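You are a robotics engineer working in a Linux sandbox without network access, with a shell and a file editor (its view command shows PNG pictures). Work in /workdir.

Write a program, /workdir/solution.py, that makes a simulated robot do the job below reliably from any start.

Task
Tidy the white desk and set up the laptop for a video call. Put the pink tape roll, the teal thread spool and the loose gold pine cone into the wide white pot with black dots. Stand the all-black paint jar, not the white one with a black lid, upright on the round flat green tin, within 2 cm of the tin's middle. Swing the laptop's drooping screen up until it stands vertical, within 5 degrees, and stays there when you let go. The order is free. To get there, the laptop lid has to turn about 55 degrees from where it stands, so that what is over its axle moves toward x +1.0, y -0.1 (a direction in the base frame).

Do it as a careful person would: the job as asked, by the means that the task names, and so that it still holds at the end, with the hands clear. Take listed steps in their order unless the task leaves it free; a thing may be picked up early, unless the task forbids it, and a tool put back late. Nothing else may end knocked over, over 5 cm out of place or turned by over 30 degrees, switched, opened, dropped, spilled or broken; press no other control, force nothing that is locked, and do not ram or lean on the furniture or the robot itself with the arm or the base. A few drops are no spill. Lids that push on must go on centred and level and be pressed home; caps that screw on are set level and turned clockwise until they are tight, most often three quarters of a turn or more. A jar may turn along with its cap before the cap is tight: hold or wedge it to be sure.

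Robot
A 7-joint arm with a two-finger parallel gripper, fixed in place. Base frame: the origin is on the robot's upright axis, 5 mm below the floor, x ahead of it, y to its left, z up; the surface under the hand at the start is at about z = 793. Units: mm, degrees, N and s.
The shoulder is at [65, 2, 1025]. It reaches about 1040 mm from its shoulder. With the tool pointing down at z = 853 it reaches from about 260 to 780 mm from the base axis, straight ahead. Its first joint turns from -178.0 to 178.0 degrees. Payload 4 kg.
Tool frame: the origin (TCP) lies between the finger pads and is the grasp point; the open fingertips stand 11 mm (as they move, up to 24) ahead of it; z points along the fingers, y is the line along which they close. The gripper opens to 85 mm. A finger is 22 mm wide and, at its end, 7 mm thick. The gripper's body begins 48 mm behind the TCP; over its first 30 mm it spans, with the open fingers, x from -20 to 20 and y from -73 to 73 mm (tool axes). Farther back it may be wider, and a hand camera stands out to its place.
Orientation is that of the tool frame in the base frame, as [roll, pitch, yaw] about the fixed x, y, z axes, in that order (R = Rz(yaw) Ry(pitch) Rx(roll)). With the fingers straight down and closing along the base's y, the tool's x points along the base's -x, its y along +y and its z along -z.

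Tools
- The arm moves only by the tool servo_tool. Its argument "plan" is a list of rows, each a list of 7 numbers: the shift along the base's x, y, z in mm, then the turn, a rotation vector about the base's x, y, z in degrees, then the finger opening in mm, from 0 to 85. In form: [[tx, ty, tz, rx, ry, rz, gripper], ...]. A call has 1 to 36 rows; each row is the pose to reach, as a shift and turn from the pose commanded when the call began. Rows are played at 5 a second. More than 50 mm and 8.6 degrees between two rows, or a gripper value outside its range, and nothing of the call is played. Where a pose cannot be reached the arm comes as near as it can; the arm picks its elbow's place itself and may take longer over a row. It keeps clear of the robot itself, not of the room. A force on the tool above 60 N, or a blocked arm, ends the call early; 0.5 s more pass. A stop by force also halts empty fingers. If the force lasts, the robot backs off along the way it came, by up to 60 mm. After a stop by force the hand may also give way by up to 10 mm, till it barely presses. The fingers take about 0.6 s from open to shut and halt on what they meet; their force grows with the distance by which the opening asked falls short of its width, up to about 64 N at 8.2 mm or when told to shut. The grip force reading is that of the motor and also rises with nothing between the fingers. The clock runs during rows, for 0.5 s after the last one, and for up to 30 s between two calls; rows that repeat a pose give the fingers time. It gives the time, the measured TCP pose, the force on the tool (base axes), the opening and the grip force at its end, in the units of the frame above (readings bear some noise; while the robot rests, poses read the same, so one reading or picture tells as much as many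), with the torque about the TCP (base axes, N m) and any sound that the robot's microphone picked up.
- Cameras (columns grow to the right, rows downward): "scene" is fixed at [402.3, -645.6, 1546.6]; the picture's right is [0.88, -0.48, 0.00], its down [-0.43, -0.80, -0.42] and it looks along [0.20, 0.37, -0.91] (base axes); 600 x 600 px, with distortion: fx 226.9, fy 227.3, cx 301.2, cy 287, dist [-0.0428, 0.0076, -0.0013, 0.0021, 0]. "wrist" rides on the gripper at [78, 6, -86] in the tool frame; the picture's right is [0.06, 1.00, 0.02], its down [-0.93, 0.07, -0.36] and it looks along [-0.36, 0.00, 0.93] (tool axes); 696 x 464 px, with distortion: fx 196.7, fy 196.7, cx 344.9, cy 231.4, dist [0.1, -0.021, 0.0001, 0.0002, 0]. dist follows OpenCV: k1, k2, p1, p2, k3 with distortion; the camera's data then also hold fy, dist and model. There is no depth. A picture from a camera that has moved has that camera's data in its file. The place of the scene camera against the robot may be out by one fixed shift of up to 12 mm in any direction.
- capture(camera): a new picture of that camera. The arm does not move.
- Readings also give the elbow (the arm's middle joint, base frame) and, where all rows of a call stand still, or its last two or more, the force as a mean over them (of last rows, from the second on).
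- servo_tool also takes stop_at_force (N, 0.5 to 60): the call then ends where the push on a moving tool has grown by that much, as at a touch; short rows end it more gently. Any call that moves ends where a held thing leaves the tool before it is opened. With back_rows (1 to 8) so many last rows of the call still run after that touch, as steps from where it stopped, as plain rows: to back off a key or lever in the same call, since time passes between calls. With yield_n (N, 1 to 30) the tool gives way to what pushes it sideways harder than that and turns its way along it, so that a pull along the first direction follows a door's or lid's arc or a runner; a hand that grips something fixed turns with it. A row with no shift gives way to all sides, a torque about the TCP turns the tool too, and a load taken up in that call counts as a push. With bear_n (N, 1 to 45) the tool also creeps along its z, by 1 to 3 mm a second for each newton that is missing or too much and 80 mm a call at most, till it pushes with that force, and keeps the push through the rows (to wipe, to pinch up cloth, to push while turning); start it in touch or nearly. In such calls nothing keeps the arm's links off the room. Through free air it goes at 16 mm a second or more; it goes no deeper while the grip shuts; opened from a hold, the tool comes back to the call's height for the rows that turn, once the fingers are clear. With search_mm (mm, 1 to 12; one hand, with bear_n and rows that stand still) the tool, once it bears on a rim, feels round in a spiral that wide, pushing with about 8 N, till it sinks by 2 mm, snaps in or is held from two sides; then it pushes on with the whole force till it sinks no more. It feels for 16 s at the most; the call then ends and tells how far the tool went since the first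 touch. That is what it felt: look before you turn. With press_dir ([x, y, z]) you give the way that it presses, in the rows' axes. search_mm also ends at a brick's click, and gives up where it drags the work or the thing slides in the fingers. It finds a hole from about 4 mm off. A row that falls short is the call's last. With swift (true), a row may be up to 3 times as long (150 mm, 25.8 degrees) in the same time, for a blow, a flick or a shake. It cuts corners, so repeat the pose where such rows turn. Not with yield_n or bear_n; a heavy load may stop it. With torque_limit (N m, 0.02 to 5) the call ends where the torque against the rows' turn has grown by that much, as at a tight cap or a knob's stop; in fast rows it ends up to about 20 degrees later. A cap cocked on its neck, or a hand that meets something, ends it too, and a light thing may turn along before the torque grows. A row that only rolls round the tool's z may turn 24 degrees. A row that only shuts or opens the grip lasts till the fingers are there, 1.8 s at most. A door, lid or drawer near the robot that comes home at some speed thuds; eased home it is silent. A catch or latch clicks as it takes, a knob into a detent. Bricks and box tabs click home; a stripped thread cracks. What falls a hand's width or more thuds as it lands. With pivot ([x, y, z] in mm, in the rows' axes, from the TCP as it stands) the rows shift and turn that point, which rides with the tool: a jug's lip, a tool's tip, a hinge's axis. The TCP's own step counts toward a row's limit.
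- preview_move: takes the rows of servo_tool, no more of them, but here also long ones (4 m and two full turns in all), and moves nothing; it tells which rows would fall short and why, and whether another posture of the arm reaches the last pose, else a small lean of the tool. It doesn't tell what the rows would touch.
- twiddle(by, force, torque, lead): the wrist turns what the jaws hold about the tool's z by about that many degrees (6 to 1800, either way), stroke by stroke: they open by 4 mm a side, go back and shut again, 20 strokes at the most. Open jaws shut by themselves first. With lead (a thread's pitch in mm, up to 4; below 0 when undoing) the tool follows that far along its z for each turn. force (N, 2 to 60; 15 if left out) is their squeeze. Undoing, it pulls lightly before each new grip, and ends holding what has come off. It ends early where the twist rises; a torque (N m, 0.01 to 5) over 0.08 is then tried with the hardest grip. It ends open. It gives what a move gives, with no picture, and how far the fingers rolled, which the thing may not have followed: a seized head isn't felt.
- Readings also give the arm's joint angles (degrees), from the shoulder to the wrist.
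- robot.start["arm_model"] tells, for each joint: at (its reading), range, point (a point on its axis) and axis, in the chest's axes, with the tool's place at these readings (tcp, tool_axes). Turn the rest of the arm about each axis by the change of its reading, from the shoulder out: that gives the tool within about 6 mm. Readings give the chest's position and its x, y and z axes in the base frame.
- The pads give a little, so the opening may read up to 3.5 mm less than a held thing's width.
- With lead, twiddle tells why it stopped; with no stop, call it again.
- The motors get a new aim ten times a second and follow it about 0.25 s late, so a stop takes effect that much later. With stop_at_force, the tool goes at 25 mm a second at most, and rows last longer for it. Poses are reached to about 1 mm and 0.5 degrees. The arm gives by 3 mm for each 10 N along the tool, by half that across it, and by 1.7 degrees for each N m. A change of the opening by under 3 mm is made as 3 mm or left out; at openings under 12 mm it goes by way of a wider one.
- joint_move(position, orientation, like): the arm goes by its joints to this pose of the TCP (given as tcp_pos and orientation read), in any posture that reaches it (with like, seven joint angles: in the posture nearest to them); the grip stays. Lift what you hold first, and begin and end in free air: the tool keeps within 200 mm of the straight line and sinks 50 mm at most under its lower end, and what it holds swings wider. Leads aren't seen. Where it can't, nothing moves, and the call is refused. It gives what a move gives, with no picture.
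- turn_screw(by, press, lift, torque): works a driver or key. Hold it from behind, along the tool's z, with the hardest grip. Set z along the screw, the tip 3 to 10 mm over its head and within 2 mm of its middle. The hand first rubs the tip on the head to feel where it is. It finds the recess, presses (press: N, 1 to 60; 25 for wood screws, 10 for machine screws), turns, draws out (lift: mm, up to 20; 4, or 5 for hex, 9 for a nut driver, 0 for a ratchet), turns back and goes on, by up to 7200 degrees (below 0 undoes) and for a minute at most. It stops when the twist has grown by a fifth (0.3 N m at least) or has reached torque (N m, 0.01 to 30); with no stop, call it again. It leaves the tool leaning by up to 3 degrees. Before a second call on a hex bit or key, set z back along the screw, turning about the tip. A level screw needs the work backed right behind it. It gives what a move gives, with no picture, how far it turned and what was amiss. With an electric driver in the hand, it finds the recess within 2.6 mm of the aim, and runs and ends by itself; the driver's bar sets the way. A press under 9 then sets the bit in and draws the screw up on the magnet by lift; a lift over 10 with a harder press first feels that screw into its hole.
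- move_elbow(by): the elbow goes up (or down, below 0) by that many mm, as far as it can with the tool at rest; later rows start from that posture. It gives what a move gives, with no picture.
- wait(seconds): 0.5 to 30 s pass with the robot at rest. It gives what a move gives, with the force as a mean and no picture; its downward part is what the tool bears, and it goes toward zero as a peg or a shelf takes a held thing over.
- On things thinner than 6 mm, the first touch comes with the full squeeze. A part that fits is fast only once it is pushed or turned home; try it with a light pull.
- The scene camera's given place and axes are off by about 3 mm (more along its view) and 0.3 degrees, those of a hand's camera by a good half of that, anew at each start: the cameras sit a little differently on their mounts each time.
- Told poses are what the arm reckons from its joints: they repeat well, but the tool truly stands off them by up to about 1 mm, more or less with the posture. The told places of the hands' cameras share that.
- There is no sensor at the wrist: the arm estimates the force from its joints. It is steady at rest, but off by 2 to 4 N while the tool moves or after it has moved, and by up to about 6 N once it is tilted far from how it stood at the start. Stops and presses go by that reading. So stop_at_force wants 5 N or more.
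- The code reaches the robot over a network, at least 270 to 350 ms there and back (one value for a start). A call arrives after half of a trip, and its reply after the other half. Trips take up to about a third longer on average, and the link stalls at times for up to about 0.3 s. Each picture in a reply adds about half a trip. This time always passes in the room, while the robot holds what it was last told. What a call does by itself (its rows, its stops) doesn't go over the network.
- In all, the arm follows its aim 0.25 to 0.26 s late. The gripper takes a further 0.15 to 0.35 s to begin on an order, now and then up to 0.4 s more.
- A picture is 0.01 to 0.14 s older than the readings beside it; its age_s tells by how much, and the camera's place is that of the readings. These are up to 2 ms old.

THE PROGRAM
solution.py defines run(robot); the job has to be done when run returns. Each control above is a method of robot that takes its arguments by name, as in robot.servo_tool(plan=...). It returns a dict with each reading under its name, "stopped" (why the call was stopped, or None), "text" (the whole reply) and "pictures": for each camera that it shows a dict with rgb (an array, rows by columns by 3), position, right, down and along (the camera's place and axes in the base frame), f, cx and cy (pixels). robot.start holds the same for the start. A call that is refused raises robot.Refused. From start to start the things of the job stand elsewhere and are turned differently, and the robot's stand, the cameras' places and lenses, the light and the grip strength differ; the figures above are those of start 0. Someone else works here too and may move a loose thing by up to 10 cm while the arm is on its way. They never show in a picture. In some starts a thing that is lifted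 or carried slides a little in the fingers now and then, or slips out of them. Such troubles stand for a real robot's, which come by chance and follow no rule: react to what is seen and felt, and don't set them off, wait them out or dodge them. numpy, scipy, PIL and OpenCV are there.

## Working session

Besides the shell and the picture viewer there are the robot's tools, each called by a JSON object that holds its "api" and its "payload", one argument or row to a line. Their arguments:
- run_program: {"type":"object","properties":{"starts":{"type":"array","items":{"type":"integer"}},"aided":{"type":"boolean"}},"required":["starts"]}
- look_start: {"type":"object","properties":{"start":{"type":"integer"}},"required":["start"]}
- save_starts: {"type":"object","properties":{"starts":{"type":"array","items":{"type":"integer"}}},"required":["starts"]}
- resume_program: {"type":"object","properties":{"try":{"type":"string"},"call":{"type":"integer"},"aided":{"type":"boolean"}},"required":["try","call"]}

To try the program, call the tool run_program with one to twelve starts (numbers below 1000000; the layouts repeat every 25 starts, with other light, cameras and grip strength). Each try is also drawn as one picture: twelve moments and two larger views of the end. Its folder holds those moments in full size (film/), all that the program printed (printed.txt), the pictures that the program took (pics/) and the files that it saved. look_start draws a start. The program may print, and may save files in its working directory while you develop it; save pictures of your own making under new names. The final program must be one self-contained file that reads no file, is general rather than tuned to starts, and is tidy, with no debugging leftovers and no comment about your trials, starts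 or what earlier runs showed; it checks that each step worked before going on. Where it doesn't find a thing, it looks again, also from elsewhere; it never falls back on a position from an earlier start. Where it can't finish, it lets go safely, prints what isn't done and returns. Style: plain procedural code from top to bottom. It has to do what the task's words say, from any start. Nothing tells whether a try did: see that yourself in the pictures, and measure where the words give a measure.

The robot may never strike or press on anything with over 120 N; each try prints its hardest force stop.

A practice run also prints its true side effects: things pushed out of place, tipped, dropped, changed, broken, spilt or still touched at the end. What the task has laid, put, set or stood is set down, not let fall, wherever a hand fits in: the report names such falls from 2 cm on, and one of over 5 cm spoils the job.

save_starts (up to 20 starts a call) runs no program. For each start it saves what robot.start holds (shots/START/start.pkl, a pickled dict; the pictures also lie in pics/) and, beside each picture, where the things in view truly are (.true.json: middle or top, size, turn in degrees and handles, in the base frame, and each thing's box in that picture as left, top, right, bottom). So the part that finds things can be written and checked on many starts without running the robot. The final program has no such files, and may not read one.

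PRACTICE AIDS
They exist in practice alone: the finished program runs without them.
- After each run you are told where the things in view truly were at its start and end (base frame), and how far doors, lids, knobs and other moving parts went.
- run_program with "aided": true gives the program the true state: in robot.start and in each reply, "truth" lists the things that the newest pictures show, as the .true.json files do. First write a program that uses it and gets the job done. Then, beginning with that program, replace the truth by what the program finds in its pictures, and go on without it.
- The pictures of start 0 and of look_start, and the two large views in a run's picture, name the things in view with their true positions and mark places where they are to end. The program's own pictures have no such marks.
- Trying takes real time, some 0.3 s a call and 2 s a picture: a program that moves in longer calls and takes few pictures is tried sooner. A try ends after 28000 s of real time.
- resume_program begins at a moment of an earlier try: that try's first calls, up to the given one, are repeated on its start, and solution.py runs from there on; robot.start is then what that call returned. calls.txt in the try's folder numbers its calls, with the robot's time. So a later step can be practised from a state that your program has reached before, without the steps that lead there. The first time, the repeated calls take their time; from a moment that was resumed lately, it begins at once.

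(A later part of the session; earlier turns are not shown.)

{"api": "run_program", "payload": {
  "starts": [100,25],
  "aided": true
}}

```text
start 100: the program ran to its end; ended at 276 s after 191 calls; force stops 0; side effects: desk slip on the floor; laptop was pushed out of place; laptop riser was pushed out of place; desk slip was pushed out of place; picture: runs/021_start100/film.png
truly, at the start (base frame, mm): paper tape roll middle [416.0, 48.0, 801.0], turned 151.0 degrees; polka dot pot middle [432.0, -683.0, 858.0], turned 84.0 degrees; thread spool middle [372.0, 181.0, 822.0], turned 11.0 degrees; pine cone middle [494.0, 121.0, 826.0], turned 2.0 degrees; chalk paint pot middle [444.0, 203.0, 832.0], turned 153.0 degrees; wax tin middle [546.0, 240.0, 817.0], turned -107.0 degrees; laptop lid middle [636.0, -223.0, 974.0], turned to 35.0 degrees (shut 0.0, open 125.0); note slip middle [403.0, -81.0, 793.0], its own corners [[362.0, -15.0, 793.0], [360.0, -146.0, 793.0], [444.0, -147.0, 793.0], [446.0, -16.0, 793.0]], 100% lying open; laptop middle [610.0, -221.0, 879.0], turned -95.0 degrees; note slip middle [400.0, -228.0, 793.0], its own corners [[355.0, -165.0, 793.0], [362.0, -296.0, 793.0], [446.0, -291.0, 793.0], [439.0, -160.0, 793.0]], 100% lying open; laptop riser middle [608.0, -221.0, 831.0], turned -95.0 degrees; laptop power key middle [485.0, -395.0, 889.0], slid to -0.0 (shut 0.0, open 3.0)
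truly, at the end (base frame, mm): polka dot pot middle [432.0, -683.0, 858.0], turned 84.0 degrees; thread spool middle [372.0, 181.0, 822.0], turned 11.0 degrees; pine cone middle [494.0, 121.0, 826.0], turned 2.0 degrees; chalk paint pot middle [444.0, 203.0, 832.0], turned 153.0 degrees; wax tin middle [546.0, 240.0, 817.0], turned -107.0 degrees; laptop lid middle [830.0, -279.0, 905.0], turned to 38.9 degrees (shut 0.0, open 125.0); bead jar middle [801.0, 38.0, 865.0], turned -74.0 degrees; arm lamp plug middle [967.0, -7.0, 929.0], turned -91.0 degrees; arm lamp middle [772.0, 117.0, 1069.0], turned -91.0 degrees; chalk paint pot middle [843.0, 16.0, 1325.0], turned -131.0 degrees; acrylic paint bottle middle [832.0, -67.0, 1337.0], turned -123.0 degrees; chalk paint pot middle [656.0, 146.0, 832.0], turned -91.0 degrees; arm lamp cord middle [933.0, 35.0, 819.0]; acrylic paint bottle middle [828.0, -111.0, 1337.0], turned -122.0 degrees; arm lamp switch middle [830.0, 174.0, 824.0], turned to -9.0 degrees (shut -9.0, open 9.0); acrylic paint bottle middle [832.0, -157.0, 1337.0], turned -83.0 degrees
truly, parts that move: laptop lid turns from 0 (shut) to 125 (open) degrees: 35 at the start, 34.8 to 51.7 on the way, 38.9 at the end; laptop power key slides from 0 (shut) to 3 (open) mm: -0 at the start, -0 to -0 on the way, -0 at the end; arm lamp switch turns from -9 (shut) to 9 (open) degrees: -9 at the start, -9 to -9 on the way, -9 at the end
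ow 2: the arm was blocked (h
42 lag 96.9 sh 121 th 7.1 a 39.1 [-90 202  60] [193 -34 -76] yaw -4.7 [ -1   0 -14] T 0.3 [-54  82  52 -30] row 2: the arm was blocked (h
44 lag 100.8 sh 128 th 7.2 a 39.2 [-88 204  59] [193 -37 -75] yaw -4.7 [ -2   3 -14] T 0.2 [-54  82  53 -30] row 2: the arm was blocked (h
45 lag 102.6 sh 131 th 7.4 a 39.3 [-89 204  58] [193 -38 -76] yaw -4.7 [  1   1 -16] T 0.1 [-53  82  52 -30] row 2: the arm was blocked (h
46 lag 104.7 sh 134 th 7.3 a 39.3 [-88 205  58] [193 -38 -75] yaw -4.7 [ -1   4 -14] T 0.0 [-54  82  53 -29] row 2: the arm was blocked (h
48 lag 108.6 sh 140 th 7.4 a 39.4 [-89 205  58] [193 -40 -76] yaw -4.7 [  0   3 -14] T 0.2 [-53  82  53 -30] row 2: the arm was blocked (h
49 lag 110.8 sh 142 th 7.2 a 39.4 [-87 205  58] [193 -40 -75] yaw -4.7 [  0   2 -14] T 0.4 [-54  81  54 -29] row 2: the arm was blocked (h
51 lag 114.4 sh 147 th 7.6 a 39.5 [-89 206  58] [193 -41 -76] yaw -4.7 [  2   3 -16] T -0.1 [-53  82  54 -29] row 2: the arm was blocked (h
53 lag 118.4 sh 151 th 7.6 a 39.6 [-87 205  58] [194 -42 -76] yaw -4.7 [ -1   3 -14] T 0.0 [-53  81  54 -29] row 2: the arm was blocked (h
54 lag 120.2 sh 152 th 7.8 a 39.6 [-88 206  57] [194 -43 -76] yaw -4.7 [  1   3 -12] T 0.2 [-53  81  54 -29] row 1: the arm was blocked (h
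57 lag 125.9 sh 155 th 8.1 a 39.7 [-85 206  56] [194 -46 -76] yaw -4.7 [ -4   3 -14] T -0.4 [-53  80  55 -28] 
58 lag 128.1 sh 156 th 7.9 a 39.8 [-85 206  56] [194 -46 -76] yaw -4.7 [  0   3 -14] T -0.1 [-53  80  55 -29] row 2: the arm was blocked (h
end lag 129.6 sh 156 th 8.4 a 39.8 [-85 206  54] [194 -46 -76] yaw -4.7 [-2  4 -4] T -0.0 [-53  80  56 -28] 
back th 5.7 a 39.8 [-98 219  66] [194 -46 -76] yaw -4.7 [ 3  1 -1] T 0.4 [-50  84  50 -35] row 2: the arm was blocked (f
back th 1.9 a 39.8 [-113  233   86] [194 -46 -76] yaw -4.7 [ 3  3 -1] T 0.3 [-49  89  47 -41] row 2: the arm was blocked (f
back th -1.4 a 40.2 [-126  240  105] [195 -43 -76] yaw -4.6 [ -9   3 -15] T -0.6 [-49  92  45 -46] row 2: the arm was blocked (f
back th -5.1 a 40.3 [-129  241  118] [193 -41 -70] yaw -4.7 [ -4   2 -13] T -0.3 [-49  93  46 -50] row 2: the arm was blocked (f
back th -8.8 a 40.4 [-138  243  133] [193 -39 -66] yaw -5.3 [  1   3 -15] T -0.5 [-49  94  47 -54] row 2: the arm was blocked (f
backed th -8.8 a 40.4 [-138  243  133] [193 -39 -66] yaw -5.3 [  1   3 -15] T -0.5 [-49  94  47 -54] row 2: the arm was blocked (f
final th -8.7 a 38.9 [-205  244  237] [193 -47 -76] yaw -4.6 [ 3  2 -2] T 0.2 [-53 111  37 -56]

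start 25: the program ran to its end; ended at 237 s after 157 calls; force stops 0; side effects: laptop was pushed out of place; picture: runs/021_start25/film.png
truly, at the start (base frame, mm): paper tape roll middle [416.0, 48.0, 801.0], turned 151.0 degrees; polka dot pot middle [432.0, -683.0, 858.0], turned 84.0 degrees; thread spool middle [372.0, 181.0, 822.0], turned 11.0 degrees; pine cone middle [494.0, 121.0, 826.0], turned 2.0 degrees; chalk paint pot middle [444.0, 203.0, 832.0], turned 153.0 degrees; wax tin middle [546.0, 240.0, 817.0], turned -107.0 degrees; laptop lid middle [636.0, -223.0, 974.0], turned to 35.0 degrees (shut 0.0, open 125.0); chalk paint pot middle [656.0, 146.0, 832.0], turned -91.0 degrees
truly, at the end (base frame, mm): paper tape roll middle [416.0, 48.0, 801.0], turned 151.0 degrees; polka dot pot middle [432.0, -683.0, 858.0], turned 84.0 degrees; thread spool middle [372.0, 181.0, 822.0], turned 11.0 degrees; pine cone middle [494.0, 121.0, 826.0], turned 2.0 degrees; chalk paint pot middle [444.0, 203.0, 832.0], turned 153.0 degrees; wax tin middle [546.0, 240.0, 817.0], turned -107.0 degrees; laptop lid middle [940.0, -260.0, 954.0], turned to 62.7 degrees (shut 0.0, open 125.0); bead jar middle [801.0, 38.0, 865.0], turned -74.0 degrees; arm lamp plug middle [967.0, -7.0, 929.0], turned -91.0 degrees; laptop riser middle [599.0, -223.0, 831.0], turned -94.0 degrees; laptop middle [822.0, -253.0, 845.0], turned -94.0 degrees; chalk paint pot middle [656.0, 146.0, 832.0], turned -91.0 degrees; arm lamp middle [772.0, 117.0, 1069.0], turned -91.0 degrees; arm lamp cord middle [933.0, 35.0, 819.0]; arm lamp switch middle [830.0, 174.0, 824.0], turned to -9.0 degrees (shut -9.0, open 9.0); pine cone topiary middle [745.0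, 271.0, 925.0], turned -77.0 degrees
truly, parts that move: laptop lid turns from 0 (shut) to 125 (open) degrees: 35 at the start, 34.8 to 63 on the way, 62.7 at the end; laptop power key slides from 0 (shut) to 3 (open) mm: -0 at the start, -0 to -0 on the way, -0 at the end; arm lamp switch turns from -9 (shut) to 9 (open) degrees: -9 at the start, -9 to -9 on the way, -9 at the end
-9.9 [-2 -1 12] T -0.6 [ -1  71 -27  41] 
21 lag 22.2 sh -57 th 66.1 a 62.9 [-174  191   66] [197  -9 -79] yaw 1.1 [ 0 -1  1] T 0.1 [  1  65 -26  48] row 2: the arm was blocked (h
24 lag 24.8 sh -67 th 69.2 a 63.0 [-185  191   66] [211  -8 -79] yaw 1.7 [-1 -1 37] T 0.0 [  2  59 -25  54] 
25 lag 25.5 sh -70 th 70.5 a 62.9 [-185  191   65] [211  -8 -79] yaw 1.7 [-3  1  4] T -0.1 [  2  56 -24  57] row 2: the arm was blocked (h
27 lag 27.0 sh -77 th 72.9 a 62.9 [-184  192   65] [211  -8 -79] yaw 1.7 [ 1 -4 25] T 0.2 [  3  51 -23  62] 
29 lag 28.6 sh -83 th 75.3 a 62.9 [-184  192   64] [211  -8 -79] yaw 1.7 [-3 -1  3] T -0.3 [  3  46 -23  67] row 2: the arm was blocked (h
30 lag 29.4 sh -86 th 76.5 a 62.9 [-183  192   64] [211  -8 -79] yaw 1.7 [ 0  0 14] T 0.0 [  3  43 -22  70] 
33 lag 31.9 sh -96 th 79.9 a 62.9 [-183  192   63] [211  -8 -79] yaw 1.7 [-1  0  3] T -0.0 [  4  33 -22  78] row 2: the arm was blocked (h
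36 lag 34.6 sh -105 th 83.1 a 62.9 [-182  192   63] [211  -8 -79] yaw 1.7 [ 5 -4 36] T -0.0 [  4  20 -22  88] 
37 lag 35.7 sh -108 th 83.7 a 62.9 [-182  192   63] [211  -8 -79] yaw 1.7 [-1  0  2] T -0.1 [  4  18 -22  90] row 2: the arm was blocked (h
39 lag 37.5 sh -115 th 83.7 a 62.9 [-182  192   63] [211  -8 -79] yaw 1.7 [ 5 -3 28] T 0.1 [  4  17 -21  90] 
41 lag 39.3 sh -121 th 83.8 a 62.8 [-183  192   63] [211  -8 -79] yaw 1.7 [-1 -1  3] T 0.0 [  3  18 -21  90] row 2: the arm was blocked (h
42 lag 40.1 sh -124 th 84.0 a 62.8 [-182  192   63] [211  -8 -79] yaw 1.7 [ 1 -2 14] T 0.1 [  3  16 -21  91] 
45 lag 42.6 sh -133 th 83.9 a 62.8 [-182  192   62] [211  -8 -79] yaw 1.7 [-1 -1  2] T -0.1 [  3  17 -21  91] row 2: the arm was blocked (h
48 lag 45.3 sh -143 th 84.0 a 62.8 [-182  192   62] [211  -8 -79] yaw 1.7 [ 8 -3 37] T 0.3 [  3  15 -21  92] 
49 lag 46.2 sh -146 th 83.8 a 62.8 [-182  192   62] [211  -8 -79] yaw 1.7 [-1 -1  4] T -0.1 [  2  17 -21  90] row 2: the arm was blocked (h
51 lag 48.2 sh -152 th 83.7 a 62.8 [-182  192   62] [211  -8 -79] yaw 1.7 [ 3 -2 29] T 0.3 [  2  16 -21  91] 
53 lag 49.6 sh -159 th 84.3 a 62.8 [-182  192   62] [211  -8 -79] yaw 1.7 [0 1 4] T -0.0 [  2  14 -20  93] row 2: the arm was blocked (h
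end lag 49.6 sh -159 th 84.3 a 62.8 [-182  192   62] [211  -8 -79] yaw 1.7 [0 1 4] T -0.0 [  2  14 -20  93] row 2: the arm was blocked (h
backed th 81.7 a 62.8 [-162  186   56] [211  -8 -79] yaw 1.7 [-2  0  7] T -0.2 [  3   1 -21  96] 
final th 81.4 a 62.7 [-232  195  126] [211  -8 -79] yaw 1.7 [0 1 1] T 0.1 [  6  44 -24  80]
```

```bash
cd /workdir && ls && head -c 5000 runs/021_start100/printed.txt
```

```text
base.py
cam.py
dev.py
exp_lever.py
kin.py
mont.py
pics
runs
shots
solution.py
start0
summ.py
summ2.py
t1.py
t2.py
t3.py
v
in th 46.7 a 35.0 [-171   80   11] [0 0 0] yaw 0.0 [ 2 -1 -2] T 0.2 [  3 128   3 -13] 
7 lag 9.1 sh -16 th 53.5 a 34.9 [-168   80    3] [ 2 -1  0] yaw 0.0 [3 0 0] T 0.6 [  0 120   6   0] row 2: the arm was blocked (h
end lag 17.4 sh -30 th 70.9 a 42.9 [-184   81   -1] [16 -6  0] yaw -1.2 [-1 -1 44] T -3.2 [ -6 100   5  33] 
backed th 64.4 a 42.9 [-184   81    0] [ 32 -10   0] yaw -2.3 [-10   0  33] T 0.6 [ -6 105   6  23] 
in th 50.5 a 42.9 [-171   80   10] [ 32 -10   0] yaw -2.3 [ 2 -1  0] T 0.4 [  0 117   1  -2] 
6 lag 10.1 sh -12 th 54.1 a 43.1 [-168   82    1] [ 34 -12   0] yaw -2.3 [2 1 0] T 0.4 [ -1 113   2   4] row 2: the arm was blocked (h
12 lag 18.6 sh -28 th 57.5 a 44.8 [-167   81    1] [ 34 -12   0] yaw -2.3 [ 2 -1  1] T 0.5 [ -3 109   3  12] row 2: the arm was blocked (h
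17 lag 27.4 sh -43 th 58.7 a 45.3 [-166   81    1] [ 34 -12   0] yaw -2.3 [ 1 -1  1] T 0.4 [ -4 107   4  14] row 2: the arm was blocked (h
22 lag 36.5 sh -59 th 59.6 a 45.9 [-166   79    0] [ 34 -12   0] yaw -2.9 [2 0 1] T 0.5 [ -5 106   4  16] row 2: the arm was blocked (h
28 lag 45.7 sh -78 th 62.3 a 47.3 [-168   79    0] [ 35 -12   0] yaw -2.9 [1 1 1] T 0.4 [ -6 103   5  21] row 2: the arm was blocked (h
33 lag 54.3 sh -94 th 63.7 a 47.8 [-165   79    0] [ 35 -12   0] yaw -2.9 [1 1 3] T 0.4 [ -7 101   5  24] row 2: the arm was blocked (h
38 lag 63.5 sh -110 th 64.5 a 48.4 [-165   79    0] [ 35 -12   0] yaw -2.9 [1 0 2] T 0.4 [ -8 100   5  25] row 2: the arm was blocked (h
43 lag 71.5 sh -126 th 66.5 a 49.2 [-164   79   -1] [ 35 -12   0] yaw -2.9 [1 1 3] T 0.6 [-9 97  6 29] row 2: the arm was blocked (h
48 lag 80.5 sh -142 th 67.5 a 49.7 [-163   79   -1] [ 35 -12   0] yaw -2.9 [1 1 3] T 0.6 [-10  96   6  31] row 2: the arm was blocked (h
53 lag 89.0 sh -159 th 69.0 a 50.3 [-162   79   -1] [ 35 -12   0] yaw -2.9 [0 1 3] T 0.5 [-10  94   6  34] row 2: the arm was blocked (h
58 lag 97.5 sh -175 th 70.4 a 51.1 [-162   79   -1] [ 35 -12   0] yaw -2.9 [1 1 4] T 0.5 [-11  92   7  37] row 2: the arm was blocked (h
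end lag 98.7 sh -179 th 71.3 a 51.1 [-162   79   -1] [ 35 -12   0] yaw -2.9 [-2 -2 17] T -0.4 [-11  90   7  38] 
backed th 55.6 a 47.1 [-153   77   36] [196 -54 -76] yaw -4.6 [-9  3 13] T -1.1 [-11  73   9  23] 
drag th 55.6 a 47.1 [-153   78   35] [196 -54 -76] yaw -4.6 [-9  4 22] T -0.6 [-12  73   9  23] 
drag th 55.3 a 43.5 [-165   78   23] [196 -55 -76] yaw -4.6 [-8  5 24] T -0.4 [-11  77   9  20] 
drag th 55.4 a 39.7 [-178   78    9] [196 -55 -76] yaw -4.6 [-9  5 22] T -0.6 [-11  80  10  16] 
drag th 55.2 a 37.3 [-184   77    0] [196 -55 -76] yaw -4.6 [-3  5 26] T -0.1 [-10  82  10  14] 
drag th 55.0 a 37.3 [-185   78    0] [195 -55 -76] yaw -4.0 [1 0 0] T 0.4 [-9 84 11 13] row 2: the arm was blocked (h
drag th 54.0 a 37.3 [-184   78    0] [195 -55 -76] yaw -4.0 [ 1  1 12] T 0.5 [-8 84 11 11] 
drag th 51.5 a 37.2 [-185   78    0] [194 -55 -76] yaw -4.0 [ 8  2 29] T 0.7 [-7 88 11  5] 
in th 16.0 a 37.2 [-87 194  22] [194 -56 -76] yaw -5.3 [ 2  2 -1] T 0.1 [-49  84  26 -29] row 11: the arm was blocked (
bear th 11.9 a 37.2 [-80 195  36] [194 -55 -74] yaw -5.3 [  1   3 -14] T -1.1 [-50  84  31 -32] row 4: the arm was blocked (h
0 lag 12.6 sh -2 th 7.4 a 37.3 [-79 197  51] [194 -54 -67] yaw -5.3 [ -5  -2 -20] T -0.7 [-52  84  34 -36] row 2: the arm was blocked (f
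2 lag 17.3 sh -6 th 6.7 a 37.3 [-83 200  56] [194 -54 -68] yaw -5.3 [ -3  -2 -14] T 0.5 [-52  85  35 -36] row 1: the arm was blocked (f
3 lag 19.3 sh -7 th 6.7 a 37.4 [-85 200  57] [194 -53 -69] yaw -5.3 [ -2  -2 -13] T 0.3 [-52  85  35 -37] row 1: the arm was blocked (f
4 lag 21.1 sh -6 th 6.9 a 37.4 [-87 201  57] [193 -52 -70] yaw -5.3 [  2   0 -14] T 0.3 [-52  86  35 -37] row 1: the arm was blocked (h
5 lag 22.9 sh -4 th 7.1 a 37.4 [-89 200  57] [193 -51 -71] yaw -5.3 [  1   0 -16] T -0.0 [-51  86  35 -37] row 1: the arm was blocked (h
6 lag 24.6 sh -2 th 7.4 a 37.5 [-92 201  57] [193 -50 -73] yaw -5.3 [ -2   2 -19] T -0.6 [-51  87  35 -37] row 2: the arm was blocked (f
7 lag 27.0 sh 2 th 7.0 a 37.5 [-94 201  59] [193 -48 -73] yaw -5.3 [ -6  -3 -18] T 0.1 [-51  87  35 -37] row 1: the arm was blocked (f
8 lag 28.7 sh 5 th 7.4 a 37.5 [-96 203  59] [193 -47 -75] yaw -5.3 [ -5   2 -20] T -0.7 [-51  88  36 -37] row 2: the arm was blocked (f
9 lag 30.8 sh 9 th 7.2 a 37.6 [-98 203  61] [193 -46 -76] yaw -5.3 [ -3  -1 -14] T 0.5 [-51  88  36 -37] row 2: the arm was blocked (f
10 lag 32.5 sh 12 th 7.5 a 37.6 [-100  204   60] [193 -46 -76] yaw -5.3 [ 1  0 -4] T 0.4 [-51  88  36 -37] row 1: the arm was blocked (f
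12 lag 34.5 sh 19 th 9.6 a 37.6 [-91 200  49] [193 -46 -76] yaw -5.3 [  2   3 -11] T -0.9 [-51  85  36 -34] 
13 lag 39.3 sh 22 th 6.7 a 37.7 [-93 201  60] [193 -43 -72] yaw -5.3 [ -8  -1 -15] T 0.3 [-52  86  38 -36] row 2: the arm was blocked (f
14 lag 41.0 sh 26 th 7.0 a 37.7 [-94 200  60] [193 -42 -74] yaw -5.3 [ -4   2 -17] T -0.5 [-52  87  38 -36] row 1: the arm was blocked (f
15 lag 42.7 sh 29 th 7.4 a 37.8 [-98 201  60] [194 -42 -76] yaw -5.3 [-15  -1 -16] 
```

```bash
cd /workdir && cat base.py && cat cam.py && cat dev.py
```

```text
import numpy as np, cv2, pickle, time
from scipy.spatial.transform import Rotation as Ro
np.set_printoptions(suppress=True,precision=1,linewidth=200)
S={}
def note(r):
    if 'tcp_pos' in r:
        S['r']=r; S['p']=np.array(r['tcp_pos'],float); S['R']=Ro.from_euler('xyz',r['orientation'],degrees=True).as_matrix()
    for t in r.get('truth',[]) or []:
        if isinstance(t,dict): S.setdefault('T',[]).append(t)
    return r
def toolR(heading,tilt=0,side=0):
    # heading: direction (deg) in which the tool's x (camera) points; tilt>0 lifts the camera side
    return (Ro.from_euler('z',heading,degrees=True)*Ro.from_euler('x',180,degrees=True)*Ro.from_euler('y',tilt,degrees=True)*Ro.from_euler('x',side,degrees=True)).as_matrix()
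def rows_to(p,R,g,step=45,turn=8):
    d=np.array(p,float)-S['p']; rv=Ro.from_matrix(R@S['R'].T).as_rotvec(degrees=True)
    n=int(max(1,np.ceil(np.linalg.norm(d)/step),np.ceil(np.linalg.norm(rv)/turn)))
    return [[*map(float,d*k/n),*map(float,rv*k/n),float(g)] for k in range(1,n+1)]
def move(robot,p,R=None,g=None,step=45,**kw):
    if R is None: R=S['R']
    if g is None: g=S.get('g',85)
    S['g']=g
    return note(robot.servo_tool(plan=rows_to(p,R,g,step),**kw))
def jmove(robot,p,R,like):
    return note(robot.joint_move(position=[float(x) for x in p],orientation=[float(x) for x in Ro.from_matrix(R).as_euler('xyz',degrees=True)],like=[float(x) for x in like]))
def tr(name,near=None):
    L=[t for t in S['T'] if t['name']==name and (near is None or np.linalg.norm(np.array(t['centre'])-near)<200)]
    return L[-1]
def true_frame():
    lid=tr('laptop lid'); tin=tr('wax tin'); z=tin['foot_top_z'][0]; sc=tin['size'][0]/108
    ay=np.array(lid['axis']);ay/=np.linalg.norm(ay); ax=np.cross(ay,[0,0,1]); D=np.array([ax,ay,[0,0,1]])
    o=np.array(lid['pivot']);o[2]=z
    return o,D,sc,np.degrees(np.arctan2(ax[1],ax[0]))
def pr(n):
    r=S['r']; print(n,r['tcp_pos'],r['ft_force'],r['finger_gap'],r['grip_force'],np.round(r['joint angles']).astype(int),(r['stopped'] or '')[:60],r.get('sound',''))
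def lidinfo():
    t=tr('laptop lid'); print('     ',t['centre'],t['pivot'],t['now'],[(u['centre'],u['tilt']) for u in S['r']['truth'] if u['name'] in('laptop','laptop riser')])
def path(robot,poses,**kw):
    rows=[[*map(float,np.array(p)-S['p']),*map(float,Ro.from_matrix(R@S['R'].T).as_rotvec(degrees=True)),float(g)] for p,R,g in poses]
    S['g']=poses[-1][2]
    return note(robot.servo_tool(plan=rows,**kw))
def Hd(D,th,roll=0,yaw=0):
    # tool pitched th below level, pointing at the lid; roll 0: camera to the left, roll 90: camera on top
    t=np.radians(th); z=np.array([np.cos(t),0,-np.sin(t)]); x=np.array([0,1.,0]); R=np.c_[x,np.cross(z,x),z]
    return D.T@Ro.from_euler('z',yaw,degrees=True).as_matrix()@R@Ro.from_euler('z',roll,degrees=True).as_matrix()
def posture(p,R):
    w=np.array(p)-309.5*R[:,2]-[60,1.3,1025]; r=np.hypot(w[0],w[1]); d=min(np.hypot(r,w[2]),735); a,b=420.8,314.4
    q1=np.arctan2(w[1],w[0]); q4=np.pi-np.arccos((a*a+b*b-d*d)/(2*a*b)); q2=np.arctan2(r,w[2])-np.arccos((a*a+d*d-b*b)/(2*a*d))
    M=Ro.from_euler('ZY',[q1,q2+q4]).as_matrix().T@R@np.diag([-1,-1,1.])
    e=Ro.from_matrix(M).as_euler('ZYZ',degrees=True)
    if abs(e[0])>90: e=np.array([e[0]+180,-e[1],e[2]+180])
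    e=(e+180)%360-180
    return np.r_[np.degrees([q1,q2,0,q4]),-e[0],e[1],-e[2]]
def jgo(robot,p,R): return jmove(robot,p,R,posture(p,R))
import numpy as np, cv2
def project(c,P):
    P=np.asarray(P,float); q=(P-c['position'])@np.array([c['right'],c['down'],c['along']]).T
    x,y=q[...,0]/q[...,2],q[...,1]/q[...,2]; k1,k2,p1,p2,k3=c['dist']; r=x*x+y*y; g=1+r*(k1+r*(k2+r*k3))
    return np.stack([c['f']*(x*g+2*p1*x*y+p2*(r+2*x*x))+c['cx'],c['fy']*(y*g+p1*(r+2*y*y)+2*p2*x*y)+c['cy']],-1)
def rays(c,uv):
    uv=np.asarray(uv,float); K=np.array([[c['f'],0,c['cx']],[0,c['fy'],c['cy']],[0,0,1]])
    n=cv2.undistortPointsIter(uv.reshape(-1,1,2),K,np.array(c['dist'],float),None,None,(3,30,1e-6)).reshape(-1,2)
    d=np.c_[n,np.ones(len(n))]@np.array([c['right'],c['down'],c['along']]); d/=np.linalg.norm(d,axis=1)[:,None]
    return d.reshape(uv.shape[:-1]+(3,))
import json,pickle,numpy as np,cv2
from cam import *
np.set_printoptions(suppress=True,precision=1,linewidth=200)
def truth(s):
    L=[]
    for k in (s%25,s%25+25):
      if k>39: continue
      for c in('scene','wrist'):
        for t in json.load(open(f'/workdir/shots/{k}/pics/000_{c}.true.json'))['things']:
            if not any(t['name']==u['name'] and np.linalg.norm(np.subtract(t['centre'],u['centre']))<5 for u in L): L.append(t)
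    return L
def frame(L):
    lid=[t for t in L if t['name']=='laptop lid'][0]; tin=[t for t in L if t['name']=='wax tin'][0]
    z=tin['foot_top_z'][0]; pot=[t for t in L if t['name']=='polka dot pot'][0]
    sc=(sum(pot['size'])+sum(tin['size']))/(157+154+132+108*2+48)
    ay=np.array(lid['axis']);ay/=np.linalg.norm(ay); ax=np.cross(ay,[0,0,1]); R=np.array([ax,ay,[0,0,1]])
    o=np.array(lid['pivot']);o[2]=z
    return o,R,sc
def start(s): return pickle.load(open(f'/workdir/shots/{s}/start.pkl','rb'))
def tri(obs):
    A=np.zeros((3,3));b=np.zeros(3);Ls=[]
    for s,uv in obs.items():
        c=start(s)['pictures']['scene'];o,R,sc=frame(truth(s))
        d=R@rays(c,uv);p=R@(c['position']-o)/sc;M=np.eye(3)-np.outer(d,d);A+=M;b+=M@p;Ls.append((M,p))
    x=np.linalg.solve(A,b);return x,np.array([np.linalg.norm(M@(x-p)) for M,p in Ls])
import glob
def views(s): return pickle.load(open(sorted(glob.glob(f'/workdir/runs/*_start{s}/views.pkl'))[-1],'rb'))
def grid(ims,n,path):
    ims=list(ims)
    while len(ims)%n: ims.append(ims[0]*0)
    cv2.imwrite(path,np.vstack([np.hstack(ims[i:i+n]) for i in range(0,len(ims),n)]))
def bgr(c): return c['rgb'][:,:,::-1].copy()
def pic(path):
    c=json.load(open(path.replace('.png','.json'))); c['rgb']=cv2.imread(path)[:,:,::-1].copy()
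    for k in('position','right','down','along'): c[k]=np.array(c[k])
    return c
def plane_view(c,o,ex,ey,xs,ys):
    X,Y=np.meshgrid(xs,ys);P=o+X[...,None]*ex+Y[...,None]*ey;uv=project(c,P).astype(np.float32)
    q=(P-c['position']);ok=(q@c['along'])>0.4*np.linalg.norm(q,axis=-1);uv[~ok]=-1
    return cv2.remap(bgr(c),uv[...,0],uv[...,1],cv2.INTER_CUBIC)
```

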